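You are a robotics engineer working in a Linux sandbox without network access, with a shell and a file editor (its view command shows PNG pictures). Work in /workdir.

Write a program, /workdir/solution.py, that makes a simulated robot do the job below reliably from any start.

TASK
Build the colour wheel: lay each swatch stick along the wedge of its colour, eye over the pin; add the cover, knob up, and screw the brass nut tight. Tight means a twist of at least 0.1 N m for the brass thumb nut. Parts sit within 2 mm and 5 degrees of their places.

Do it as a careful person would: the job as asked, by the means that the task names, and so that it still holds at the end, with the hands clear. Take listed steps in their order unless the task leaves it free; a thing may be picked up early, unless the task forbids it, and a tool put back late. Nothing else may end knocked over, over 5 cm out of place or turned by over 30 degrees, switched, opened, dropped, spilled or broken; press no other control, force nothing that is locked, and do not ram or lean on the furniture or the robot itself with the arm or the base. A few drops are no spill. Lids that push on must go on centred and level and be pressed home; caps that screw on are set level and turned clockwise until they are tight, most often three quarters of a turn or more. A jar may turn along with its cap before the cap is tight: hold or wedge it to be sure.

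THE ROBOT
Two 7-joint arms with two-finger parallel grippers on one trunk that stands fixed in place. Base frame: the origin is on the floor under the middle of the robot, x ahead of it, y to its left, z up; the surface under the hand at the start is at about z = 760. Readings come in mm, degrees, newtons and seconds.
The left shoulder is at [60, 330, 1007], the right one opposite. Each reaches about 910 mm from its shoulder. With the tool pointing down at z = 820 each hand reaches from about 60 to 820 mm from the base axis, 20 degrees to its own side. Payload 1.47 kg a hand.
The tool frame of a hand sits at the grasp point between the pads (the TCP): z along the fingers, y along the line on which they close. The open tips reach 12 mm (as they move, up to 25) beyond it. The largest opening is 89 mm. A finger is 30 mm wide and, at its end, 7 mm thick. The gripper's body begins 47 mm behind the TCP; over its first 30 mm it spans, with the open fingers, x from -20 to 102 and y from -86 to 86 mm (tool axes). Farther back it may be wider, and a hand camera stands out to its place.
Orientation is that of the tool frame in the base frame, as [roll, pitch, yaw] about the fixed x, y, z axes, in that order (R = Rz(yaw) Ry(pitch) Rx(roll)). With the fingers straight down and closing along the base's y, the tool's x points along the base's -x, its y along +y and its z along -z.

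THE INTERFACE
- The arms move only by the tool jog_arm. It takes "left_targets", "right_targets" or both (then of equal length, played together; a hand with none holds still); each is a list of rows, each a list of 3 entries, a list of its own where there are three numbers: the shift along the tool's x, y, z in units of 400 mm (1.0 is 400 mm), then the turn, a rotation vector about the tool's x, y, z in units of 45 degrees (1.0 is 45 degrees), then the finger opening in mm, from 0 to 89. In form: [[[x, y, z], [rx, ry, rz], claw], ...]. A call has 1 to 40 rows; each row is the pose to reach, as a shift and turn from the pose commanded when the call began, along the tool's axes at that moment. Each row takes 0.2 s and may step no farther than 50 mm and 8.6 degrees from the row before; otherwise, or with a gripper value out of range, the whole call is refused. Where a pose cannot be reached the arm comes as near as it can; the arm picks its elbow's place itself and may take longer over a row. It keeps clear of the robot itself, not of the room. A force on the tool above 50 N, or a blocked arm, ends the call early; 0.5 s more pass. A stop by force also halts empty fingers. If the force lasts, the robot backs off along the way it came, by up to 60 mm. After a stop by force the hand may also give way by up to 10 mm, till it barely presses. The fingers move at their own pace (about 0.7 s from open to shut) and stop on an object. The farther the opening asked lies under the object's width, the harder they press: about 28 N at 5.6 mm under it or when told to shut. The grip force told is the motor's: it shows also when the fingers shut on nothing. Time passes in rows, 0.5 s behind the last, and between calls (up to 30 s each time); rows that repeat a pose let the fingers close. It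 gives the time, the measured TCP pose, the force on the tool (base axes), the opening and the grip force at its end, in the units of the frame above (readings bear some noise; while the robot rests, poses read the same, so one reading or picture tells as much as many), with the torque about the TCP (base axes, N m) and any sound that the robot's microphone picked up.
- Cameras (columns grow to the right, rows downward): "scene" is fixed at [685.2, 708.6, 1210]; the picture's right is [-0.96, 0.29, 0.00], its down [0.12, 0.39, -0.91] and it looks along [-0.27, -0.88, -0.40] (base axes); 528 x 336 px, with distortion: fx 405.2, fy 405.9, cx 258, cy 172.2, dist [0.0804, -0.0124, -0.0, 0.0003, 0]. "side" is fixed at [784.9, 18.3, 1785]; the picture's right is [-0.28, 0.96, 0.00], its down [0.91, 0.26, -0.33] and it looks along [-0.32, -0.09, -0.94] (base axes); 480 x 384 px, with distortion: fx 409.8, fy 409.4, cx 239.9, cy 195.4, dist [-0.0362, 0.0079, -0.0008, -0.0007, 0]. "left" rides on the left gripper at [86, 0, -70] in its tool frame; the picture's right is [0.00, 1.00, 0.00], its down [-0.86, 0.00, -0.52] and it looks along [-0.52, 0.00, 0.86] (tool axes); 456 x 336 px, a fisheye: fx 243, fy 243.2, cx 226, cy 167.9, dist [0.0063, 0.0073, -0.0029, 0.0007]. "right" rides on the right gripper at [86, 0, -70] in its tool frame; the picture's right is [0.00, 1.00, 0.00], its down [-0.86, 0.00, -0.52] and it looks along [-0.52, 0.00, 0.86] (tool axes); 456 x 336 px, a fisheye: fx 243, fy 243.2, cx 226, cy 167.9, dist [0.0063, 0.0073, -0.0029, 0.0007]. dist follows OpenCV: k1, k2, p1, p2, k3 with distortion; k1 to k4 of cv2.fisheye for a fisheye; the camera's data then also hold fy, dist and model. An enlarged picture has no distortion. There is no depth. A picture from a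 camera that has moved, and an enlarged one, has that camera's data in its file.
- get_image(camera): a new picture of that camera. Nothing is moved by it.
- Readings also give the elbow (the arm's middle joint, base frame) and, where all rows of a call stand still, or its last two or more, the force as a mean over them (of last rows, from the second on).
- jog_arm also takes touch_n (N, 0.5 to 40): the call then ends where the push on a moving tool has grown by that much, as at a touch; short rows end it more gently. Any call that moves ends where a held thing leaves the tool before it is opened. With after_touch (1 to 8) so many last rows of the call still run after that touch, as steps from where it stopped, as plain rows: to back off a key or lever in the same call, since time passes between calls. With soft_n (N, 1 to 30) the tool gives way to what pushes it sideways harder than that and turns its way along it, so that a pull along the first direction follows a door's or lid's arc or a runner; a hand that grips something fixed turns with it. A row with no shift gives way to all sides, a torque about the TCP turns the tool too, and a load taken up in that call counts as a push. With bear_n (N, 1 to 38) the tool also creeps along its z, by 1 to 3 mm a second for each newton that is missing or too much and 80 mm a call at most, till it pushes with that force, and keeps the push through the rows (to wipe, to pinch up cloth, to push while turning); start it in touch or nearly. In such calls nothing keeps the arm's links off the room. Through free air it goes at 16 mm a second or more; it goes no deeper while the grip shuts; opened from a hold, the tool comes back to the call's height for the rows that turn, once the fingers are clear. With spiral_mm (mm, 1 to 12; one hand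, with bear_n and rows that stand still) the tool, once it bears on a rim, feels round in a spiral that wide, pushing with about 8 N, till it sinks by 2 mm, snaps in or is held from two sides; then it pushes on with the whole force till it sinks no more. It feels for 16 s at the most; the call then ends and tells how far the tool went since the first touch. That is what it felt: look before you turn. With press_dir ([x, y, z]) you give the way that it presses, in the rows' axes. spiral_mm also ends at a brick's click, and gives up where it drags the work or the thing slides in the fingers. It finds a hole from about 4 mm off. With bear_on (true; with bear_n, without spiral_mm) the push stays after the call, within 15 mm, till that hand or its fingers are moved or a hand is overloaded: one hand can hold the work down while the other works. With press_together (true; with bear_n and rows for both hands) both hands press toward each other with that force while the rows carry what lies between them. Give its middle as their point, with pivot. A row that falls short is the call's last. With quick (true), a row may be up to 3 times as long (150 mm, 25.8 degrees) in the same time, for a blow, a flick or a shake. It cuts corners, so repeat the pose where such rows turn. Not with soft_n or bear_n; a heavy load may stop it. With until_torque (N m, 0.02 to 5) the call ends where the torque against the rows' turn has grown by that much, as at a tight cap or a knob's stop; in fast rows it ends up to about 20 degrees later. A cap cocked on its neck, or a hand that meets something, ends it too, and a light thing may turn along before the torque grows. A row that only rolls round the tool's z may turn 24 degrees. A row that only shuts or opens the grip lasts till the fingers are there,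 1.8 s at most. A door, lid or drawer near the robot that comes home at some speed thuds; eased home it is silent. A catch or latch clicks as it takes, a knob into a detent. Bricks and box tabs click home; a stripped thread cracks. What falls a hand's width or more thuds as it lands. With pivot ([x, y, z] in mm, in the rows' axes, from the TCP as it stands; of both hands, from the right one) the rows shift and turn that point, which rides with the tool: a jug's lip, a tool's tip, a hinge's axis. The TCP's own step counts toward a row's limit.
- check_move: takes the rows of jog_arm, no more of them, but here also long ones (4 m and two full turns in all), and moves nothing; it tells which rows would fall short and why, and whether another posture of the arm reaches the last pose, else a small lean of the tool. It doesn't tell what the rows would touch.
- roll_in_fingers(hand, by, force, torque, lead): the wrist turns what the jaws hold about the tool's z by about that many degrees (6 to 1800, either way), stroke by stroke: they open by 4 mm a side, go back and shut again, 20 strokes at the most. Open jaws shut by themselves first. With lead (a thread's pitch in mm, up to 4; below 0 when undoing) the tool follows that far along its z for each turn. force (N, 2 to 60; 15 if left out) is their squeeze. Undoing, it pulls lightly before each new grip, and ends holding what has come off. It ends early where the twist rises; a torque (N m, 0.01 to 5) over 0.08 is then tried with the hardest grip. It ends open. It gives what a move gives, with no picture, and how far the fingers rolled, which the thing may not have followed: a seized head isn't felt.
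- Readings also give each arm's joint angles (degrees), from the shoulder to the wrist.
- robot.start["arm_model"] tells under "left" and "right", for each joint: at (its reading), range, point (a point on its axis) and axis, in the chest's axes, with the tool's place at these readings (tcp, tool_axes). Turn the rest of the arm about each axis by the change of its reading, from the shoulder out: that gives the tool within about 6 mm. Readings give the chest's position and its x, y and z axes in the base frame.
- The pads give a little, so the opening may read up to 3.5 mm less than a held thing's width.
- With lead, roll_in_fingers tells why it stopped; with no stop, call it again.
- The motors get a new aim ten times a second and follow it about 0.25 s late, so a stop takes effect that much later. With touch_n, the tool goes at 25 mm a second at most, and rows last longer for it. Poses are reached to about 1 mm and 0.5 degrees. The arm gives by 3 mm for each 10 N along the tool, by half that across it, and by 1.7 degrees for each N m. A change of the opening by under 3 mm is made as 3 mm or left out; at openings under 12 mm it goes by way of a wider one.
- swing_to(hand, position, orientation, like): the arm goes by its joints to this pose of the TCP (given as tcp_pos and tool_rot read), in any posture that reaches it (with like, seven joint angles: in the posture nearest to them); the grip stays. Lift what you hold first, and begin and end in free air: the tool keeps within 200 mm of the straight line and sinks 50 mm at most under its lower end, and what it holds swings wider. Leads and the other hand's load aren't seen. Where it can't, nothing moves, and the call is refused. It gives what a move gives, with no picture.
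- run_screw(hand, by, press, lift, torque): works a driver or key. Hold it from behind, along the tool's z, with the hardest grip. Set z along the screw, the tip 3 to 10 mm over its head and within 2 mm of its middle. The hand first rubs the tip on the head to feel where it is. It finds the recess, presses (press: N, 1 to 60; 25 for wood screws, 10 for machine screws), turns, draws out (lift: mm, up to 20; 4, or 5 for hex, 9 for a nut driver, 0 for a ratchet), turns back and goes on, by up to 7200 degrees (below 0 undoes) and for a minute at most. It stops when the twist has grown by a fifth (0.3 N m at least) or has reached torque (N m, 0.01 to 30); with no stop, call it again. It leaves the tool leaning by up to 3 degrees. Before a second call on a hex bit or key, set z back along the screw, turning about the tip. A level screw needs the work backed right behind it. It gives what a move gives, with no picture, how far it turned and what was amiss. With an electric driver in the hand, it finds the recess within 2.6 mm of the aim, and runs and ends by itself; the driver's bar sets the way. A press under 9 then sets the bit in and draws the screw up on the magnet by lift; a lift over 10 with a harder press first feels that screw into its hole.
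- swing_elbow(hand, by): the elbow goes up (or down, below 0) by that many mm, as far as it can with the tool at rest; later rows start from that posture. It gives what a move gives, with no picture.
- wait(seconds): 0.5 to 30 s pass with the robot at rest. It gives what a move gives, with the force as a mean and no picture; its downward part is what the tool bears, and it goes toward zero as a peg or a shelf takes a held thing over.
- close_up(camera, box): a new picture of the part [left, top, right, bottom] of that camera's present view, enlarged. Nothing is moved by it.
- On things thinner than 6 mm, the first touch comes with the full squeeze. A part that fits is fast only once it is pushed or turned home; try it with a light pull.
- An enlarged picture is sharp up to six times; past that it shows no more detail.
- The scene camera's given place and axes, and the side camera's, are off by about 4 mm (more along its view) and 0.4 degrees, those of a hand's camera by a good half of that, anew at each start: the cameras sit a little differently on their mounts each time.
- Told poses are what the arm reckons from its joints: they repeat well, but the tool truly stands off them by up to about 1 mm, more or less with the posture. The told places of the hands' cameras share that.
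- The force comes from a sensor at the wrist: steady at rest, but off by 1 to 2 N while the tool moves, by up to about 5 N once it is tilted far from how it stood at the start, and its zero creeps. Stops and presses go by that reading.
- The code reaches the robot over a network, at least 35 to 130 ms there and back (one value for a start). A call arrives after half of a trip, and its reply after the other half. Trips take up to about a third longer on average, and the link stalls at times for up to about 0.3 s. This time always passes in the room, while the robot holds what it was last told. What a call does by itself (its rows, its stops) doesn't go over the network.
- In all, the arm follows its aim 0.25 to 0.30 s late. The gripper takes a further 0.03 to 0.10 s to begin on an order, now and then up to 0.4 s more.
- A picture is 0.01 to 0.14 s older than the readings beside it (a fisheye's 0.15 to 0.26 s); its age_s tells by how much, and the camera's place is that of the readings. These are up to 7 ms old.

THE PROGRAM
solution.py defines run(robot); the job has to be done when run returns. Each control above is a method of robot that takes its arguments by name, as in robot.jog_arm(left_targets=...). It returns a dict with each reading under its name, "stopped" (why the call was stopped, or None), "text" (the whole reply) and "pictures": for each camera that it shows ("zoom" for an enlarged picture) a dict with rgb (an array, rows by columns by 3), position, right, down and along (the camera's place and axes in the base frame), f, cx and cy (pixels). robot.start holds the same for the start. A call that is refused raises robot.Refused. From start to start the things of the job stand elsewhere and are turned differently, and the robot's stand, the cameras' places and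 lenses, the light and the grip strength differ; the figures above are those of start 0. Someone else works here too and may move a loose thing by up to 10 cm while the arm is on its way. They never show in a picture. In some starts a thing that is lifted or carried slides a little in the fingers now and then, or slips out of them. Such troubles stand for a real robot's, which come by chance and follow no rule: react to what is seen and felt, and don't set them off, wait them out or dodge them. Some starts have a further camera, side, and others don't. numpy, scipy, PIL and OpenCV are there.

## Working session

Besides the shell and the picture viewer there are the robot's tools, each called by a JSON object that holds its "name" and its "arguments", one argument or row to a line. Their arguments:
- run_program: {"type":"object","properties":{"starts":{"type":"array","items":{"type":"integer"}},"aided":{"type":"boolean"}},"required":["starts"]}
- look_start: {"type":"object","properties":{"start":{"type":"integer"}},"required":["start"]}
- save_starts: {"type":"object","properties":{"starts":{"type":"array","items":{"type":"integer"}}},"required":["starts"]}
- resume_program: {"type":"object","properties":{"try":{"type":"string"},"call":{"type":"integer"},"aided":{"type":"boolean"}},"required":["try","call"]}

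Start 0 reads:
clock: 0.0
left_tcp_pos: [382.9, 82.7, 1084.9]
left_tool_rot: [180.0, 0.1, 180.0]
left_wrist_force: [0.0, 0.0, 0.0]
left_ft_torque: [0.0, 0.0, 0.0]
left_width: 88.7
left_finger_force: 0.0
left_joint angles: [42.2, -14.0, -4.1, 112.2, -1.0, 81.7, -141.6]
left_elbow: [47.9, 346.1, 1304.0]
right_tcp_pos: [521.9, -326.7, 1032.3]
right_tool_rot: [180.0, 0.0, 180.0]
right_wrist_force: [0.0, 0.0, 0.0]
right_ft_torque: [0.0, 0.0, 0.0]
right_width: 88.7
right_finger_force: 0.1
right_joint angles: [-90.4, -27.3, 76.3, 108.6, 27.0, 79.6, 159.0]
right_elbow: [112.1, -207.0, 1272.8]
chest position: [-0.0, -0.1, 1007.1]
chest axes: [[1.0, 0.0, 0.0], [0.0, 1.0, 0.0], [0.0, 0.0, 1.0]]
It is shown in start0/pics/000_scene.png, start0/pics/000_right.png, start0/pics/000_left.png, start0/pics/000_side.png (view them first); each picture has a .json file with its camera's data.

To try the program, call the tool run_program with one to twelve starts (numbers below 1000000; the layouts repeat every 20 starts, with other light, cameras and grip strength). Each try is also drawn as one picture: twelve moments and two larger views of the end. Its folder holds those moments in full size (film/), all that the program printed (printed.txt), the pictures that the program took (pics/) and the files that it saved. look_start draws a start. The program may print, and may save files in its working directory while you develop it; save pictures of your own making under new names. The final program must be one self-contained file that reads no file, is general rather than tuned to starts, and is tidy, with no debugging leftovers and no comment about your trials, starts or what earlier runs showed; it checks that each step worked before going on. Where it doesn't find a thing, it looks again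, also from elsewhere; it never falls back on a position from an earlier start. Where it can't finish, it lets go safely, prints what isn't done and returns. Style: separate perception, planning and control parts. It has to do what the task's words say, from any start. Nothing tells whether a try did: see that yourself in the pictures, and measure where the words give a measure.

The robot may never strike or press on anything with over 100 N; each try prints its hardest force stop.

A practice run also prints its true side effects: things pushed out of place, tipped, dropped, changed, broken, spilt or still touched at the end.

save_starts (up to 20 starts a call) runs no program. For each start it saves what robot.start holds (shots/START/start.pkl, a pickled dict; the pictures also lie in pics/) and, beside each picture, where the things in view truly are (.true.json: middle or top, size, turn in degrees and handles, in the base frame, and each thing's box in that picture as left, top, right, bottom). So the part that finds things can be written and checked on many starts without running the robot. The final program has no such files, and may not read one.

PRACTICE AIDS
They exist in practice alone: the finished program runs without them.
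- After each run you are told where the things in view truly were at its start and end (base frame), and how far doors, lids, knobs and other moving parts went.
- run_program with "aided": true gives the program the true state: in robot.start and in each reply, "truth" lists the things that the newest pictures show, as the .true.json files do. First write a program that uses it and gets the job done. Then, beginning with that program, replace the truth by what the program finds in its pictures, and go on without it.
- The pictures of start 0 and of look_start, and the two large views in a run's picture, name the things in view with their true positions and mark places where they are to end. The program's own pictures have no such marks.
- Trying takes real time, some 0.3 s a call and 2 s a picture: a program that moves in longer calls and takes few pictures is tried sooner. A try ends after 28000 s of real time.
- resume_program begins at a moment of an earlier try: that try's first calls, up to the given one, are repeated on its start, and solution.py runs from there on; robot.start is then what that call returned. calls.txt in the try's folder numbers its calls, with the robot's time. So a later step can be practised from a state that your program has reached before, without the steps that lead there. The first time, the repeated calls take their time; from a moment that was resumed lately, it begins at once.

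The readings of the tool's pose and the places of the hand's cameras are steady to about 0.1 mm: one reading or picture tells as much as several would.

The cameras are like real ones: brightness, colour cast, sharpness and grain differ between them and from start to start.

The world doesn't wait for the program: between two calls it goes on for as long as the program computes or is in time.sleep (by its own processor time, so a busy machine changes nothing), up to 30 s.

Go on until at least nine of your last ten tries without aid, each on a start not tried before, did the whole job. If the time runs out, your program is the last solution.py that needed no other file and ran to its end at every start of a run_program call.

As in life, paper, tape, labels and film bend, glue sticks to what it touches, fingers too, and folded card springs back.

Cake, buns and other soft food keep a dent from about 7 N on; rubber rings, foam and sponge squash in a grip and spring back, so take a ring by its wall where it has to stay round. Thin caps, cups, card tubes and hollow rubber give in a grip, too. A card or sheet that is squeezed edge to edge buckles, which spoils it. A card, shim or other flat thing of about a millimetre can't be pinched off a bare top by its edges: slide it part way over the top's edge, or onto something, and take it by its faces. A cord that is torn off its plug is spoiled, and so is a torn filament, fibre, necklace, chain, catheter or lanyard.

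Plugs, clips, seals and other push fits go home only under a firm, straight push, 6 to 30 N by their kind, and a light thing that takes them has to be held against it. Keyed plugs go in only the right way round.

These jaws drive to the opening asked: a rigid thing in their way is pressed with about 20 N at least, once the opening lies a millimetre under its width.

```bash
cd /workdir; ls -laR . | head -50; cat start0/pics/*.json | head -150; nproc; free -g; python3 -c "import cv2, scipy, numpy; print(cv2.__version__, scipy.__version__, numpy.__version__)"
```

```text
.:
total 16
drwxr-xr-x  4 agent agent 4096 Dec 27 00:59 .
drwxr-xr-x 22 root  root  4096 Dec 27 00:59 ..
drwxr-xr-x  2 agent agent 4096 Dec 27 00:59 pics
drwxr-xr-x  3 agent agent 4096 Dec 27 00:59 start0

./pics:
total 8
drwxr-xr-x 2 agent agent 4096 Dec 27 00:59 .
drwxr-xr-x 4 agent agent 4096 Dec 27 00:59 ..

./start0:
total 12
drwxr-xr-x 3 agent agent 4096 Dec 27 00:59 .
drwxr-xr-x 4 agent agent 4096 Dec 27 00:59 ..
drwxr-xr-x 2 agent agent 4096 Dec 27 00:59 pics

./start0/pics:
total 1080
drwxr-xr-x 2 agent agent   4096 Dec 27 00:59 .
drwxr-xr-x 3 agent agent   4096 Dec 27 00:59 ..
-rw-r--r-- 1 agent agent    270 Jan  1  1970 000_left.json
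-rw-r--r-- 1 agent agent 238358 Jan  1  1970 000_left.png
-rw-r--r-- 1 agent agent    269 Jan  1  1970 000_right.json
-rw-r--r-- 1 agent agent 249637 Jan  1  1970 000_right.png
-rw-r--r-- 1 agent agent    272 Jan  1  1970 000_scene.json
-rw-r--r-- 1 agent agent 314464 Jan  1  1970 000_scene.png
-rw-r--r-- 1 agent agent    275 Jan  1  1970 000_side.json
-rw-r--r-- 1 agent agent 273418 Jan  1  1970 000_side.png
{"position": [296.3, 83.1, 1154.5], "right": [-0.0003, 1.0, -0.0004], "down": [0.8542, 0.0004, 0.5198], "along": [0.5198, -0.0002, -0.8542], "f": 243.0, "cx": 226.0, "cy": 167.9, "fy": 243.2, "dist": [0.0063, 0.0073, -0.0029, 0.0007], "model": "fisheye", "age_s": 0.236}{"position": [437.3, -327.6, 1102.6], "right": [0.0005, 1.0, 0.001], "down": [0.8545, -0.0009, 0.5195], "along": [0.5195, 0.0005, -0.8545], "f": 243.0, "cx": 226.0, "cy": 167.9, "fy": 243.2, "dist": [0.0063, 0.0073, -0.0029, 0.0007], "model": "fisheye", "age_s": 0.218}{"position": [685.2, 708.6, 1210.0], "right": [-0.9568, 0.2909, 0.0], "down": [0.1174, 0.3862, -0.9149], "along": [-0.2661, -0.8753, -0.4037], "f": 405.2, "cx": 258.0, "cy": 172.2, "fy": 405.9, "dist": [0.0804, -0.0124, -0.0, 0.0003, 0], "model": "radial", "age_s": 0.107}{"position": [784.9, 18.3, 1785.0], "right": [-0.2754, 0.9613, 0.0], "down": [0.9081, 0.2601, -0.3282], "along": [-0.3155, -0.0904, -0.9446], "f": 409.8, "cx": 239.9, "cy": 195.4, "fy": 409.4, "dist": [-0.0362, 0.0079, -0.0008, -0.0007, 0], "model": "radial", "age_s": 0.099}2
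               total        used        free      shared  buff/cache   available
Mem:               3           0           3           0           0           3
Swap:              0           0           0
4.12.0 1.16.1 2.3.5
```

View /workdir/start0/pics/000_scene.png

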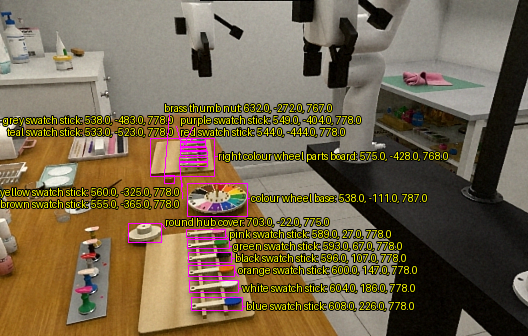

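View /workdir/start0/pics/000_side.png

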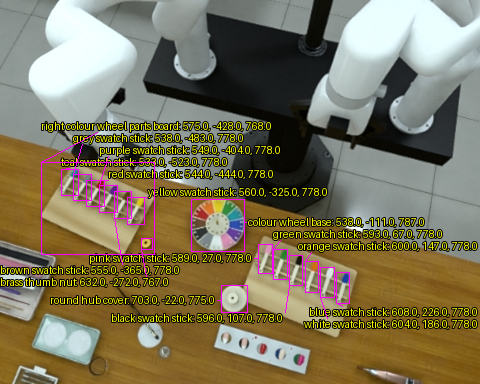

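View /workdir/start0/pics/000_left.png

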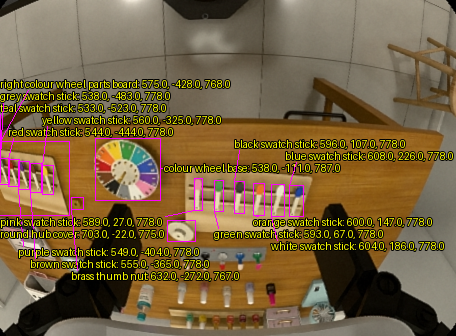

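View /workdir/start0/pics/000_right.png

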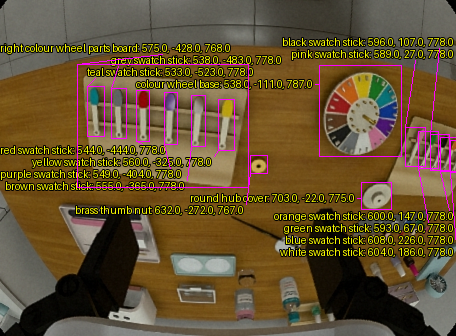

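{"name": "save_starts", "arguments": {
  "starts": [0,1,2,3,4,5,6,7,8,9,10,11,12,13,14,15,16,17,18,19]
}}

```text
shots/0: start.pkl, pics/000_scene.true.json, pics/000_right.true.json, pics/000_left.true.json, pics/000_side.true.json
shots/1: start.pkl, pics/000_scene.true.json, pics/000_right.true.json, pics/000_left.true.json, pics/000_side.true.json
shots/2: start.pkl, pics/000_scene.true.json, pics/000_right.true.json, pics/000_left.true.json, pics/000_side.true.json
shots/3: start.pkl, pics/000_scene.true.json, pics/000_right.true.json, pics/000_left.true.json, pics/000_side.true.json
shots/4: start.pkl, pics/000_scene.true.json, pics/000_right.true.json, pics/000_left.true.json, pics/000_side.true.json
shots/5: start.pkl, pics/000_scene.true.json, pics/000_right.true.json, pics/000_left.true.json, pics/000_side.true.json
shots/6: start.pkl, pics/000_scene.true.json, pics/000_right.true.json, pics/000_left.true.json, pics/000_side.true.json
shots/7: start.pkl, pics/000_scene.true.json, pics/000_right.true.json, pics/000_left.true.json, pics/000_side.true.json
shots/8: start.pkl, pics/000_scene.true.json, pics/000_right.true.json, pics/000_left.true.json, pics/000_side.true.json
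shots/9: start.pkl, pics/000_scene.true.json, pics/000_right.true.json, pics/000_left.true.json, pics/000_side.true.json
shots/10: start.pkl, pics/000_scene.true.json, pics/000_right.true.json, pics/000_left.true.json, pics/000_side.true.json
shots/11: start.pkl, pics/000_scene.true.json, pics/000_right.true.json, pics/000_left.true.json, pics/000_side.true.json
shots/12: start.pkl, pics/000_scene.true.json, pics/000_right.true.json, pics/000_left.true.json, pics/000_side.true.json
shots/13: start.pkl, pics/000_scene.true.json, pics/000_right.true.json, pics/000_left.true.json, pics/000_side.true.json
shots/14: start.pkl, pics/000_scene.true.json, pics/000_right.true.json, pics/000_left.true.json, pics/000_side.true.json
shots/15: start.pkl, pics/000_scene.true.json, pics/000_right.true.json, pics/000_left.true.json, pics/000_side.true.json
shots/16: start.pkl, pics/000_scene.true.json, pics/000_right.true.json, pics/000_left.true.json, pics/000_side.true.json
shots/17: start.pkl, pics/000_scene.true.json, pics/000_right.true.json, pics/000_left.true.json, pics/000_side.true.json
shots/18: start.pkl, pics/000_scene.true.json, pics/000_right.true.json, pics/000_left.true.json, pics/000_side.true.json
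shots/19: start.pkl, pics/000_scene.true.json, pics/000_right.true.json, pics/000_left.true.json, pics/000_side.true.json
```

```bash
cd /workdir; ls -R shots/0 shots/1; cat shots/0/pics/000_right.true.json; echo; python3 -c "
import pickle
d=pickle.load(open('shots/0/start.pkl','rb'))
for k,v in d.items():
    if k=='pictures':
        for c,p in v.items():
            print(c,{a:(b if a!='rgb' else b.shape) for a,b in p.items()})
    else: print(k,':',v)
"
```

```text
shots/0:
pics
start.pkl

shots/0/pics:
000_left.json
000_left.png
000_left.true.json
000_right.json
000_right.png
000_right.true.json
000_scene.json
000_scene.png
000_scene.true.json
000_side.json
000_side.png
000_side.true.json

shots/1:
pics
start.pkl

shots/1/pics:
000_left.json
000_left.png
000_left.true.json
000_right.json
000_right.png
000_right.true.json
000_scene.json
000_scene.png
000_scene.true.json
000_side.json
000_side.png
000_side.true.json
{"time_s": 0.0, "things": [{"name": "colour wheel base", "centre": [538.0, -111.0, 787.0], "size": [135.0, 135.0, 53.0], "yaw": 164.0, "tilt": 0, "foot_top_z": [760.0, 813.0], "box": [319, 65, 401, 156]}, {"name": "red swatch stick", "centre": [544.0, -444.0, 778.0], "size": [77.0, 15.0, 4.0], "yaw": 172.0, "tilt": 0, "foot_top_z": [776.0, 780.0], "box": [136, 90, 149, 141]}, {"name": "orange swatch stick", "centre": [600.0, 147.0, 778.0], "size": [77.0, 15.0, 4.0], "yaw": 174.0, "tilt": 0, "foot_top_z": [776.0, 780.0], "box": [440, 137, 458, 171]}, {"name": "yellow swatch stick", "centre": [560.0, -325.0, 778.0], "size": [77.0, 15.0, 4.0], "yaw": 172.0, "tilt": 0, "foot_top_z": [776.0, 780.0], "box": [218, 99, 234, 150]}, {"name": "green swatch stick", "centre": [593.0, 67.0, 778.0], "size": [77.0, 15.0, 4.0], "yaw": 174.0, "tilt": 0, "foot_top_z": [776.0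, 780.0], "box": [418, 131, 438, 168]}, {"name": "teal swatch stick", "centre": [533.0, -523.0, 778.0], "size": [77.0, 15.0, 4.0], "yaw": 172.0, "tilt": 0, "foot_top_z": [776.0, 780.0], "box": [87, 86, 104, 136]}, {"name": "blue swatch stick", "centre": [608.0, 226.0, 778.0], "size": [77.0, 15.0, 4.0], "yaw": 174.0, "tilt": 0, "foot_top_z": [776.0, 780.0], "box": [459, 142, 475, 173]}, {"name": "purple swatch stick", "centre": [549.0, -404.0, 778.0], "size": [77.0, 15.0, 4.0], "yaw": 172.0, "tilt": 0, "foot_top_z": [776.0, 780.0], "box": [164, 92, 177, 144]}, {"name": "pink swatch stick", "centre": [589.0, 27.0, 778.0], "size": [77.0, 15.0, 4.0], "yaw": 174.0, "tilt": 0, "foot_top_z": [776.0, 780.0], "box": [405, 127, 425, 166]}, {"name": "white swatch stick", "centre": [604.0, 186.0, 778.0], "size": [77.0, 15.0, 4.0], "yaw": 174.0, "tilt": 0, "foot_top_z": [776.0, 780.0], "box": [450, 140, 467, 172]}, {"name": "grey swatch stick", "centre": [538.0, -483.0, 778.0], "size": [77.0, 15.0, 4.0], "yaw": 172.0, "tilt": 0, "foot_top_z": [776.0, 780.0], "box": [111, 88, 126, 138]}, {"name": "black swatch stick", "centre": [596.0, 107.0, 778.0], "size": [77.0, 15.0, 4.0], "yaw": 174.0, "tilt": 0, "foot_top_z": [776.0, 780.0], "box": [430, 134, 449, 170]}, {"name": "brown swatch stick", "centre": [555.0, -365.0, 778.0], "size": [77.0, 15.0, 4.0], "yaw": 172.0, "tilt": 0, "foot_top_z": [776.0, 780.0], "box": [191, 95, 205, 146]}, {"name": "round hub cover", "centre": [703.0, -22.0, 775.0], "size": [64.0, 64.0, 19.0], "yaw": -38.0, "tilt": 11, "foot_top_z": [758.0, 793.0], "box": [361, 182, 391, 209]}, {"name": "brass thumb nut", "centre": [632.0, -272.0, 767.0], "size": [26.0, 26.0, 13.0], "yaw": 170.0, "tilt": 0, "foot_top_z": [760.0, 773.0], "box": [250, 155, 267, 173]}, {"name":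 "right colour wheel parts board", "centre": [575.0, -428.0, 768.0], "size": [250.0, 170.0, 16.0], "yaw": -98.0, "tilt": 0, "foot_top_z": [760.0, 776.0], "box": [77, 64, 248, 187]}]}
stopped : None
text : clock: 0.0
left_tcp_pos: [382.9, 82.7, 1084.9]
left_tool_rot: [180.0, 0.1, 180.0]
left_wrist_force: [0.0, 0.0, 0.0]
left_ft_torque: [0.0, 0.0, 0.0]
left_width: 88.7
left_finger_force: 0.0
left_joint angles: [42.2, -14.0, -4.1, 112.2, -1.0, 81.7, -141.6]
left_elbow: [47.9, 346.1, 1304.0]
right_tcp_pos: [521.9, -326.7, 1032.3]
right_tool_rot: [180.0, 0.0, 180.0]
right_wrist_force: [0.0, 0.0, 0.0]
right_ft_torque: [0.0, 0.0, 0.0]
right_width: 88.7
right_finger_force: 0.1
right_joint angles: [-90.4, -27.3, 76.3, 108.6, 27.0, 79.6, 159.0]
right_elbow: [112.1, -207.0, 1272.8]
chest position: [-0.0, -0.1, 1007.1]
chest axes: [[1.0, 0.0, 0.0], [0.0, 1.0, 0.0], [0.0, 0.0, 1.0]]
clock : 0.0
left_tcp_pos : [382.9, 82.7, 1084.9]
left_tool_rot : [180.0, 0.1, 180.0]
left_wrist_force : [0.0, 0.0, 0.0]
left_ft_torque : [0.0, 0.0, 0.0]
left_width : 88.7
left_finger_force : 0.0
left_joint angles : [42.2, -14.0, -4.1, 112.2, -1.0, 81.7, -141.6]
left_elbow : [47.9, 346.1, 1304.0]
right_tcp_pos : [521.9, -326.7, 1032.3]
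right_tool_rot : [180.0, 0.0, 180.0]
right_wrist_force : [0.0, 0.0, 0.0]
right_ft_torque : [0.0, 0.0, 0.0]
right_width : 88.7
right_finger_force : 0.1
right_joint angles : [-90.4, -27.3, 76.3, 108.6, 27.0, 79.6, 159.0]
right_elbow : [112.1, -207.0, 1272.8]
chest position : [-0.0, -0.1, 1007.1]
chest axes : [[1.0, 0.0, 0.0], [0.0, 1.0, 0.0], [0.0, 0.0, 1.0]]
scene {'position': array([ 685.2,  708.6, 1210. ]), 'right': array([-0.9568,  0.2909,  0.    ]), 'down': array([ 0.1174,  0.3862, -0.9149]), 'along': array([-0.2661, -0.8753, -0.4037]), 'f': 405.2, 'cx': 258.0, 'cy': 172.2, 'fy': 405.9, 'dist': array([ 0.0804, -0.0124, -0.    ,  0.0003,  0.    ]), 'model': 'radial', 'age_s': 0.107, 'rgb': (336, 528, 3)}
right {'position': array([ 437.3, -327.6, 1102.6]), 'right': array([5.e-04, 1.e+00, 1.e-03]), 'down': array([ 0.8545, -0.0009,  0.5195]), 'along': array([ 5.195e-01,  5.000e-04, -8.545e-01]), 'f': 243.0, 'cx': 226.0, 'cy': 167.9, 'fy': 243.2, 'dist': array([ 0.0063,  0.0073, -0.0029,  0.0007]), 'model': 'fisheye', 'age_s': 0.218, 'rgb': (336, 456, 3)}
left {'position': array([ 296.3,   83.1, 1154.5]), 'right': array([-3.e-04,  1.e+00, -4.e-04]), 'down': array([8.542e-01, 4.000e-04, 5.198e-01]), 'along': array([ 5.198e-01, -2.000e-04, -8.542e-01]), 'f': 243.0, 'cx': 226.0, 'cy': 167.9, 'fy': 243.2, 'dist': array([ 0.0063,  0.0073, -0.0029,  0.0007]), 'model': 'fisheye', 'age_s': 0.236, 'rgb': (336, 456, 3)}
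side {'position': array([ 784.9,   18.3, 1785. ]), 'right': array([-0.2754,  0.9613,  0.    ]), 'down': array([ 0.9081,  0.2601, -0.3282]), 'along': array([-0.3155, -0.0904, -0.9446]), 'f': 409.8, 'cx': 239.9, 'cy': 195.4, 'fy': 409.4, 'dist': array([-0.0362,  0.0079, -0.0008, -0.0007,  0.    ]), 'model': 'radial', 'age_s': 0.099, 'rgb': (384, 480, 3)}
arm_model : {'left': {'at': [42.23, -14.01, -4.1, 112.22, -1.02, 81.68, -141.6], 'range': [[-175.0, 175.0], [-116.0, 118.0], [-175.0, 175.0], [-3.0, 181.0], [-175.0, 175.0], [-95.0, 178.0], [-175.0, 175.0]], 'point': [[60.0, 330.0, 0.0], [60.0, 330.0, 0.0], [7.5, 377.7, 284.3], [47.6, 346.3, 297.0], [322.8, 129.9, 324.5], [322.8, 129.9, 324.5], [382.5, 82.7, 227.6]], 'axis': [[0.0, 0.0, -1.0], [0.6721, 0.7404, 0.0], [0.1793, -0.1627, -0.9703], [0.619, 0.7852, -0.0173], [-0.7757, 0.6147, 0.1434], [0.6211, 0.7837, 0.0002], [-0.0012, 0.0006, 1.0]], 'slides': [False, False, False, False, False, False, False], 'tcp': [382.7, 82.6, 77.8], 'tool_axes': [[-1.0, 0.0, -0.0012], [0.0, 1.0, -0.0006], [0.0012, -0.0006, -1.0]]}, 'right': {'at': [-90.45, -27.32, 76.3, 108.61, 27.02, 79.57, 158.99], 'range': [[-175.0, 175.0], [-116.0, 118.0], [-175.0, 175.0], [-3.0, 181.0], [-175.0, 175.0], [-95.0, 178.0], [-175.0, 175.0]], 'point': [[60.0, -330.0, 0.0], [60.0, -330.0, 0.0], [61.0, -195.5, 260.3], [112.0, -207.0, 266.0], [450.6, -299.6, 272.1], [450.6, -299.6, 272.1], [521.7, -326.8, 175.2]], 'axis': [[0.0, 0.0, 1.0], [1.0, -0.0078, 0.0], [0.0036, 0.4589, 0.8885], [0.2435, 0.8613, -0.4459], [0.9181, -0.353, -0.1805], [0.359, 0.9333, 0.001], [0.0009, 0.0007, -1.0]], 'slides': [False, False, False, False, False, False, False], 'tcp': [521.8, -326.7, 25.4], 'tool_axes': [[-1.0, 0.0005, -0.0009], [0.0005, 1.0, 0.0007], [0.0009, 0.0007, -1.0]]}}
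```

```bash
cd /workdir; mkdir -p tmp; cat > summ.py <<'E'
import pickle, json, glob, numpy as np
for s in range(20):
    d=pickle.load(open(f'shots/{s}/start.pkl','rb'))
    T={}
    for f in glob.glob(f'shots/{s}/pics/*.true.json'):
        for t in json.load(open(f))['things']: T[t['name']]=t
    print('==',s,list(d['pictures']),d['left_tcp_pos'],d['left_tool_rot'],d['right_tcp_pos'],d['right_tool_rot'],d['chest position'])
    for n,t in T.items():
        if 'stick' not in n: print('   ',n,t['centre'],t['size'],t['yaw'],t['tilt'],t['foot_top_z'])
    st=sorted([t for n,t in T.items() if 'stick' in n],key=lambda t:t['centre'][1])
    print('    ',' '.join(f"{t['name'].split()[0]}({t['centre'][0]:.0f},{t['centre'][1]:.0f},{t['yaw']:.0f})" for t in st), st[0]['size'])
E
python3 summ.py
```

```text
== 0 ['scene', 'right', 'left', 'side'] [382.9, 82.7, 1084.9] [180.0, 0.1, 180.0] [521.9, -326.7, 1032.3] [180.0, 0.0, 180.0] [-0.0, -0.1, 1007.1]
    colour wheel base [538.0, -111.0, 787.0] [135.0, 135.0, 53.0] 164.0 0 [760.0, 813.0]
    round hub cover [703.0, -22.0, 775.0] [64.0, 64.0, 19.0] -38.0 11 [758.0, 793.0]
    brass thumb nut [632.0, -272.0, 767.0] [26.0, 26.0, 13.0] 170.0 0 [760.0, 773.0]
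    right colour wheel parts board [575.0, -428.0, 768.0] [250.0, 170.0, 16.0] -98.0 0 [760.0, 776.0]
     teal(533,-523,172) grey(538,-483,172) red(544,-444,172) purple(549,-404,172) brown(555,-365,172) yellow(560,-325,172) pink(589,27,174) green(593,67,174) black(596,107,174) orange(600,147,174) white(604,186,174) blue(608,226,174) [77.0, 15.0, 4.0]
== 1 ['scene', 'right', 'left', 'side'] [449.6, 108.6, 1028.3] [180.0, -0.1, 179.6] [425.3, -242.9, 1053.0] [-180.0, 0.0, 180.0] [0.0, 0.1, 1007.1]
    colour wheel base [581.0, -168.0, 787.0] [135.0, 135.0, 53.0] 170.0 0 [760.0, 813.0]
    round hub cover [602.0, 100.0, 777.0] [64.0, 64.0, 19.0] 9.0 0 [768.0, 787.0]
    brass thumb nut [643.0, -442.0, 771.0] [26.0, 26.0, 13.0] 86.0 23 [759.0, 783.0]
    left colour wheel parts board [536.0, 73.0, 768.0] [250.0, 170.0, 16.0] -95.0 0 [760.0, 776.0]
     teal(491,-522,164) grey(502,-483,164) red(513,-445,164) purple(524,-407,164) brown(536,-368,164) yellow(547,-330,164) pink(497,-24,175) green(501,16,175) black(505,56,175) orange(508,96,175) white(512,135,175) blue(516,175,175) [77.0, 15.0, 4.0]
== 2 ['scene', 'right', 'left', 'side'] [462.1, 24.4, 1023.1] [-180.0, 0.0, 180.0] [425.9, -319.8, 1030.6] [-180.0, 0.0, 179.9] [0.0, 0.1, 1006.9]
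    colour wheel base [625.0, -205.0, 787.0] [135.0, 135.0, 53.0] 129.0 0 [760.0, 813.0]
    round hub cover [655.0, 151.0, 777.0] [64.0, 64.0, 19.0] -142.0 14 [757.0, 796.0]
    brass thumb nut [638.0, -459.0, 774.0] [26.0, 26.0, 13.0] -100.0 0 [768.0, 781.0]
    left colour wheel parts board [571.0, 56.0, 768.0] [250.0, 170.0, 16.0] -87.0 0 [760.0, 776.0]
     teal(541,-546,-178) grey(539,-506,-178) red(538,-466,-178) purple(536,-426,-178) brown(534,-386,-178) yellow(533,-346,-178) pink(547,-45,-177) green(545,-5,-177) black(543,35,-177) orange(540,75,-177) white(538,115,-177) blue(536,155,-177) [77.0, 15.0, 4.0]
== 3 ['scene', 'right', 'left', 'side'] [373.7, 116.4, 1111.0] [-180.0, 0.0, -180.0] [336.9, -619.2, 1047.6] [180.0, 0.0, -180.0] [-0.1, -0.1, 1006.9]
    colour wheel base [706.0, -100.0, 787.0] [135.0, 135.0, 53.0] -42.0 0 [760.0, 813.0]
    round hub cover [763.0, 261.0, 777.0] [64.0, 64.0, 19.0] -26.0 0 [768.0, 787.0]
    brass thumb nut [753.0, -496.0, 774.0] [26.0, 26.0, 13.0] -22.0 0 [768.0, 781.0]
     teal(680,-469,177) grey(682,-429,177) red(684,-389,177) purple(685,-349,177) brown(687,-309,177) yellow(689,-269,177) pink(689,96,-170) green(682,135,-170) black(675,175,-170) orange(668,214,-170) white(661,254,-170) blue(654,293,-170) [77.0, 15.0, 4.0]
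== 4 ['scene', 'right', 'left', 'side'] [402.4, 537.7, 1034.3] [-179.9, 0.0, -180.0] [292.2, -656.5, 1034.2] [-180.0, 0.0, 180.0] [-0.1, 0.1, 1007.0]
    colour wheel base [694.0, -220.0, 787.0] [135.0, 135.0, 53.0] 54.0 0 [760.0, 813.0]
    round hub cover [807.0, -40.0, 777.0] [64.0, 64.0, 19.0] -107.0 0 [768.0, 787.0]
    brass thumb nut [828.0, -356.0, 772.0] [26.0, 26.0, 13.0] -176.0 29 [758.0, 786.0]
     teal(689,-573,175) grey(693,-533,175) red(696,-493,175) purple(700,-453,175) brown(704,-413,175) yellow(707,-373,175) pink(715,-6,171) green(721,34,171) black(727,73,171) orange(733,113,171) white(739,152,171) blue(745,192,171) [77.0, 15.0, 4.0]
== 5 ['scene', 'right', 'left', 'side'] [374.9, 113.9, 1109.9] [180.0, 0.0, -180.0] [418.0, -200.6, 1025.5] [-180.0, 0.1, 179.9] [-0.0, -0.1, 1006.9]
    colour wheel base [656.0, -78.0, 787.0] [135.0, 135.0, 53.0] -33.0 0 [760.0, 813.0]
    round hub cover [707.0, 180.0, 776.0] [64.0, 64.0, 19.0] -35.0 12 [758.0, 794.0]
    brass thumb nut [629.0, -501.0, 767.0] [26.0, 26.0, 13.0] 88.0 0 [760.0, 773.0]
    right colour wheel parts board [662.0, -349.0, 768.0] [250.0, 170.0, 16.0] -83.0 0 [760.0, 776.0]
     teal(644,-451,-173) grey(639,-412,-173) red(635,-372,-173) purple(630,-332,-173) brown(626,-292,-173) yellow(621,-253,-173) pink(581,71,179) green(582,111,179) black(583,151,179) orange(584,191,179) white(585,231,179) blue(586,271,179) [77.0, 15.0, 4.0]
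== 6 ['scene', 'right', 'left', 'side'] [460.2, 47.9, 983.5] [180.0, 0.0, 180.0] [476.1, -295.7, 1023.7] [180.0, 0.0, 180.0] [0.1, -0.0, 1007.0]
    colour wheel base [669.0, -221.0, 787.0] [135.0, 135.0, 53.0] 123.0 0 [760.0, 813.0]
    round hub cover [738.0, -75.0, 776.0] [64.0, 64.0, 19.0] 105.0 12 [758.0, 793.0]
    brass thumb nut [696.0, -502.0, 774.0] [26.0, 26.0, 13.0] 145.0 0 [768.0, 781.0]
    left colour wheel parts board [663.0, 64.0, 768.0] [250.0, 170.0, 16.0] -94.0 0 [760.0, 776.0]
     teal(608,-586,-175) grey(604,-547,-175) red(600,-507,-175) purple(597,-467,-175) brown(593,-427,-175) yellow(590,-387,-175) pink(627,-33,176) green(630,7,176) black(633,47,176) orange(636,86,176) white(638,126,176) blue(641,166,176) [77.0, 15.0, 4.0]
== 7 ['scene', 'right', 'left', 'side'] [412.4, 209.0, 1047.2] [-179.7, 0.0, -179.9] [351.7, -172.5, 1108.0] [180.0, 0.0, -180.0] [0.0, 0.1, 1007.0]
    colour wheel base [580.0, -66.0, 787.0] [135.0, 135.0, 53.0] -69.0 0 [760.0, 813.0]
    round hub cover [688.0, 129.0, 777.0] [64.0, 64.0, 19.0] 146.0 0 [768.0, 787.0]
    brass thumb nut [664.0, -211.0, 774.0] [26.0, 26.0, 13.0] -133.0 0 [768.0, 781.0]
    left colour wheel parts board [603.0, 213.0, 768.0] [250.0, 170.0, 16.0] -82.0 0 [760.0, 776.0]
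     teal(581,-427,-174) grey(576,-387,-174) red(572,-347,-174) purple(568,-307,-174) brown(563,-268,-174) yellow(559,-228,-174) pink(587,110,-172) green(582,150,-172) black(576,189,-172) orange(571,229,-172) white(565,268,-172) blue(560,308,-172) [77.0, 15.0, 4.0]
== 8 ['scene', 'right', 'left', 'side'] [443.3, 132.3, 1043.7] [-180.0, 0.0, -180.0] [385.2, -256.4, 1070.9] [-180.0, 0.0, 179.9] [0.0, -0.0, 1007.1]
    colour wheel base [701.0, -132.0, 787.0] [135.0, 135.0, 53.0] 143.0 0 [760.0, 813.0]
    round hub cover [789.0, 169.0, 775.0] [64.0, 64.0, 19.0] 19.0 11 [758.0, 793.0]
    brass thumb nut [755.0, -283.0, 771.0] [26.0, 26.0, 13.0] -141.0 23 [758.0, 784.0]
    left colour wheel parts board [693.0, 123.0, 768.0] [250.0, 170.0, 16.0] -89.0 0 [760.0, 776.0]
     teal(649,-522,-178) grey(647,-482,-178) red(645,-442,-178) purple(644,-402,-178) brown(642,-362,-178) yellow(640,-322,-178) pink(665,23,-179) green(665,63,-179) black(664,103,-179) orange(664,143,-179) white(663,183,-179) blue(663,223,-179) [77.0, 15.0, 4.0]
== 9 ['scene', 'right', 'left', 'side'] [507.3, 102.5, 1041.5] [-180.0, 0.0, 180.0] [442.9, -265.9, 1014.0] [179.9, 0.2, 179.7] [-0.1, 0.1, 1007.0]
    colour wheel base [706.0, -121.0, 787.0] [135.0, 135.0, 53.0] 117.0 0 [760.0, 813.0]
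    round hub cover [791.0, 47.0, 775.0] [64.0, 64.0, 19.0] -68.0 11 [759.0, 792.0]
    brass thumb nut [756.0, -405.0, 771.0] [26.0, 26.0, 13.0] -36.0 22 [758.0, 784.0]
    left colour wheel parts board [691.0, 165.0, 768.0] [250.0, 170.0, 16.0] -77.0 0 [760.0, 776.0]
     teal(632,-495,180) grey(632,-455,180) red(632,-415,180) purple(632,-375,180) brown(632,-335,180) yellow(632,-295,180) pink(686,61,-167) green(677,100,-167) black(667,139,-167) orange(658,178,-167) white(649,217,-167) blue(640,255,-167) [77.0, 15.0, 4.0]
== 10 ['scene', 'right', 'left', 'side'] [458.5, 191.9, 1018.8] [180.0, 0.0, 180.0] [414.9, -204.9, 1079.7] [-180.0, 0.0, -180.0] [0.1, 0.0, 1006.9]
    colour wheel base [713.0, -103.0, 787.0] [135.0, 135.0, 53.0] -47.0 0 [760.0, 813.0]
    round hub cover [792.0, 104.0, 776.0] [64.0, 64.0, 19.0] -106.0 12 [760.0, 792.0]
    brass thumb nut [799.0, -348.0, 767.0] [26.0, 26.0, 13.0] -58.0 0 [760.0, 773.0]
    left colour wheel parts board [715.0, 178.0, 768.0] [250.0, 170.0, 16.0] -105.0 0 [760.0, 776.0]
     teal(632,-483,173) grey(637,-443,173) red(642,-403,173) purple(647,-364,173) brown(652,-324,173) yellow(657,-284,173) pink(661,90,165) green(671,128,165) black(682,167,165) orange(692,206,165) white(703,244,165) blue(714,283,165) [77.0, 15.0, 4.0]
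== 11 ['scene', 'right', 'left', 'side'] [456.3, 76.8, 1008.3] [-180.0, 0.0, -180.0] [387.3, -253.9, 1113.7] [-180.0, 0.1, 179.9] [0.1, -0.0, 1007.1]
    colour wheel base [537.0, -161.0, 787.0] [135.0, 135.0, 53.0] 140.0 0 [760.0, 813.0]
    round hub cover [631.0, 227.0, 777.0] [64.0, 64.0, 19.0] 170.0 0 [768.0, 787.0]
    brass thumb nut [502.0, -342.0, 767.0] [26.0, 26.0, 13.0] -115.0 0 [760.0, 773.0]
    left colour wheel parts board [589.0, 125.0, 768.0] [250.0, 170.0, 16.0] -77.0 0 [760.0, 776.0]
     teal(598,-517,-178) grey(597,-477,-178) red(596,-437,-178) purple(595,-397,-178) brown(594,-357,-178) yellow(593,-317,-178) pink(583,21,-167) green(574,60,-167) black(565,99,-167) orange(556,138,-167) white(547,177,-167) blue(538,216,-167) [77.0, 15.0, 4.0]
== 12 ['scene', 'right', 'left', 'side'] [505.7, 100.5, 1018.2] [-179.9, 0.1, 179.9] [301.6, -649.4, 1069.9] [180.0, 0.0, -180.0] [0.0, 0.2, 1007.0]
    colour wheel base [623.0, -147.0, 787.0] [135.0, 135.0, 53.0] 102.0 0 [760.0, 813.0]
    round hub cover [755.0, 88.0, 774.0] [64.0, 64.0, 19.0] 4.0 9 [759.0, 790.0]
    brass thumb nut [703.0, -488.0, 774.0] [26.0, 26.0, 13.0] 73.0 0 [768.0, 781.0]
    left colour wheel parts board [652.0, 112.0, 768.0] [250.0, 170.0, 16.0] -98.0 0 [760.0, 776.0]
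     teal(635,-551,-173) grey(630,-511,-173) red(625,-471,-173) purple(620,-431,-173) brown(616,-392,-173) yellow(611,-352,-173) pink(608,17,172) green(614,57,172) black(620,96,172) orange(626,136,172) white(632,175,172) blue(637,215,172) [77.0, 15.0, 4.0]
== 13 ['scene', 'right', 'left', 'side'] [472.0, 250.1, 1020.3] [180.0, 0.1, 180.0] [359.6, -154.8, 1106.4] [-180.0, 0.0, 180.0] [-0.1, -0.0, 1007.0]
    colour wheel base [582.0, -13.0, 787.0] [135.0, 135.0, 53.0] -67.0 0 [760.0, 813.0]
    round hub cover [658.0, 152.0, 776.0] [64.0, 64.0, 19.0] 163.0 12 [760.0, 792.0]
    brass thumb nut [681.0, -267.0, 774.0] [26.0, 26.0, 13.0] -90.0 0 [768.0, 781.0]
    left colour wheel parts board [592.0, 288.0, 768.0] [250.0, 170.0, 16.0] -103.0 0 [760.0, 776.0]
     teal(560,-391,177) grey(563,-351,177) red(565,-311,177) purple(567,-271,177) brown(570,-231,177) yellow(572,-191,177) pink(541,197,167) green(550,236,167) black(559,275,167) orange(568,314,167) white(577,353,167) blue(586,392,167) [77.0, 15.0, 4.0]
== 14 ['scene', 'right', 'left', 'side'] [444.5, 129.3, 1060.7] [-180.0, 0.0, 180.0] [415.5, -203.5, 1065.6] [-180.0, 0.0, -180.0] [-0.2, -0.0, 1007.1]
    colour wheel base [547.0, -109.0, 787.0] [135.0, 135.0, 53.0] -93.0 0 [760.0, 813.0]
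    round hub cover [679.0, -9.0, 777.0] [64.0, 64.0, 19.0] -66.0 13 [757.0, 796.0]
    brass thumb nut [694.0, -439.0, 767.0] [26.0, 26.0, 13.0] -112.0 0 [760.0, 773.0]
    left colour wheel parts board [600.0, 120.0, 768.0] [250.0, 170.0, 16.0] -94.0 0 [760.0, 776.0]
     teal(531,-515,172) grey(536,-475,172) red(542,-436,172) purple(548,-396,172) brown(554,-357,172) yellow(560,-317,172) pink(564,22,176) green(567,62,176) black(569,102,176) orange(572,142,176) white(575,182,176) blue(577,222,176) [77.0, 15.0, 4.0]
== 15 ['scene', 'right', 'left', 'side'] [369.5, 131.6, 1112.5] [-180.0, 0.1, -179.9] [417.7, -198.4, 1031.2] [-180.0, 0.1, -179.9] [-0.1, -0.2, 1007.0]
    colour wheel base [532.0, -89.0, 787.0] [135.0, 135.0, 53.0] -99.0 0 [760.0, 813.0]
    round hub cover [590.0, 64.0, 777.0] [64.0, 64.0, 19.0] -83.0 0 [768.0, 787.0]
    brass thumb nut [612.0, -304.0, 772.0] [26.0, 26.0, 13.0] -24.0 32 [758.0, 786.0]
    right colour wheel parts board [517.0, -375.0, 768.0] [250.0, 170.0, 16.0] -94.0 0 [760.0, 776.0]
     teal(481,-473,176) grey(484,-433,176) red(486,-393,176) purple(489,-353,176) brown(491,-313,176) yellow(494,-273,176) pink(484,80,-179) green(483,120,-179) black(483,160,-179) orange(482,200,-179) white(482,240,-179) blue(481,280,-179) [77.0, 15.0, 4.0]
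== 16 ['scene', 'right', 'left', 'side'] [433.7, 161.1, 1049.4] [180.0, 0.0, -180.0] [430.0, -171.4, 1074.8] [180.0, 0.1, 180.0] [0.0, -0.1, 1007.1]
    colour wheel base [671.0, -105.0, 787.0] [135.0, 135.0, 53.0] -100.0 0 [760.0, 813.0]
    round hub cover [718.0, 66.0, 777.0] [64.0, 64.0, 19.0] -32.0 0 [768.0, 787.0]
    brass thumb nut [751.0, -266.0, 767.0] [26.0, 26.0, 13.0] 39.0 0 [760.0, 773.0]
    left colour wheel parts board [629.0, 177.0, 768.0] [250.0, 170.0, 16.0] -87.0 0 [760.0, 776.0]
     teal(587,-461,-176) grey(585,-421,-176) red(582,-381,-176) purple(580,-341,-176) brown(577,-301,-176) yellow(575,-261,-176) pink(606,76,-177) green(604,116,-177) black(601,155,-177) orange(599,195,-177) white(597,235,-177) blue(594,275,-177) [77.0, 15.0, 4.0]
== 17 ['scene', 'right', 'left', 'side'] [410.9, 212.9, 1071.2] [180.0, 0.0, -180.0] [365.9, -139.7, 1094.2] [-180.0, 0.0, -180.0] [0.1, 0.1, 1007.1]
    colour wheel base [587.0, -72.0, 787.0] [135.0, 135.0, 53.0] 28.0 0 [760.0, 813.0]
    round hub cover [682.0, 200.0, 777.0] [64.0, 64.0, 19.0] -123.0 0 [768.0, 787.0]
    brass thumb nut [643.0, -423.0, 774.0] [26.0, 26.0, 13.0] 47.0 0 [768.0, 781.0]
    left colour wheel parts board [610.0, 219.0, 768.0] [250.0, 170.0, 16.0] -96.0 0 [760.0, 776.0]
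     teal(560,-433,175) grey(563,-393,175) red(566,-354,175) purple(570,-314,175) brown(573,-274,175) yellow(576,-234,175) pink(571,122,174) green(575,162,174) black(579,202,174) orange(583,241,174) white(587,281,174) blue(592,321,174) [77.0, 15.0, 4.0]
== 18 ['scene', 'right', 'left', 'side'] [448.1, 116.8, 1055.0] [-180.0, 0.1, 180.0] [324.2, -631.0, 1047.3] [180.0, 0.0, 180.0] [0.1, 0.2, 1007.0]
    colour wheel base [733.0, -116.0, 787.0] [135.0, 135.0, 53.0] 32.0 0 [760.0, 813.0]
    round hub cover [783.0, 162.0, 777.0] [64.0, 64.0, 19.0] -7.0 0 [768.0, 787.0]
    brass thumb nut [790.0, -368.0, 772.0] [26.0, 26.0, 13.0] -13.0 30 [760.0, 784.0]
    left colour wheel parts board [718.0, 142.0, 768.0] [250.0, 170.0, 16.0] -93.0 0 [760.0, 776.0]
     teal(630,-493,164) grey(641,-455,164) red(652,-416,164) purple(663,-378,164) brown(673,-340,164) yellow(684,-301,164) pink(683,44,177) green(685,84,177) black(687,124,177) orange(689,164,177) white(692,204,177) blue(694,244,177) [77.0, 15.0, 4.0]
== 19 ['scene', 'right', 'left', 'side'] [367.0, 136.7, 1112.7] [-180.0, 0.0, 180.0] [353.8, -601.7, 1020.0] [-180.0, 0.0, 179.9] [-0.0, -0.1, 1006.9]
    colour wheel base [728.0, -32.0, 787.0] [135.0, 135.0, 53.0] -149.0 0 [760.0, 813.0]
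    round hub cover [795.0, 297.0, 775.0] [64.0, 64.0, 19.0] -136.0 11 [758.0, 793.0]
    brass thumb nut [708.0, -295.0, 774.0] [26.0, 26.0, 13.0] -131.0 0 [768.0, 781.0]
     teal(647,-442,-176) grey(645,-402,-176) red(642,-362,-176) purple(640,-322,-176) brown(637,-282,-176) yellow(635,-243,-176) pink(672,122,-179) green(671,162,-179) black(671,202,-179) orange(670,242,-179) white(669,282,-179) blue(668,322,-179) [77.0, 15.0, 4.0]
```

```bash
cd /workdir; cat > mont.py <<'E'
import pickle, cv2, numpy as np
for cam in ['left','right','scene']:
  for g in range(2):
    ims=[]
    for s in range(g*10,g*10+10):
        d=pickle.load(open(f'shots/{s}/start.pkl','rb'))
        im=d['pictures'][cam]['rgb'][:,:,::-1].copy()
        im=cv2.resize(im,(456,336))
        cv2.putText(im,str(s),(5,20),0,0.7,(0,0,255),2)
        ims.append(im)
    ims+= [np.zeros_like(ims[0])]*2
    cv2.imwrite(f'tmp/m_{cam}{g}.png',np.vstack([np.hstack(ims[i*4:i*4+4]) for i in range(3)]))
E
python3 mont.py
```

```text
(no output)
```

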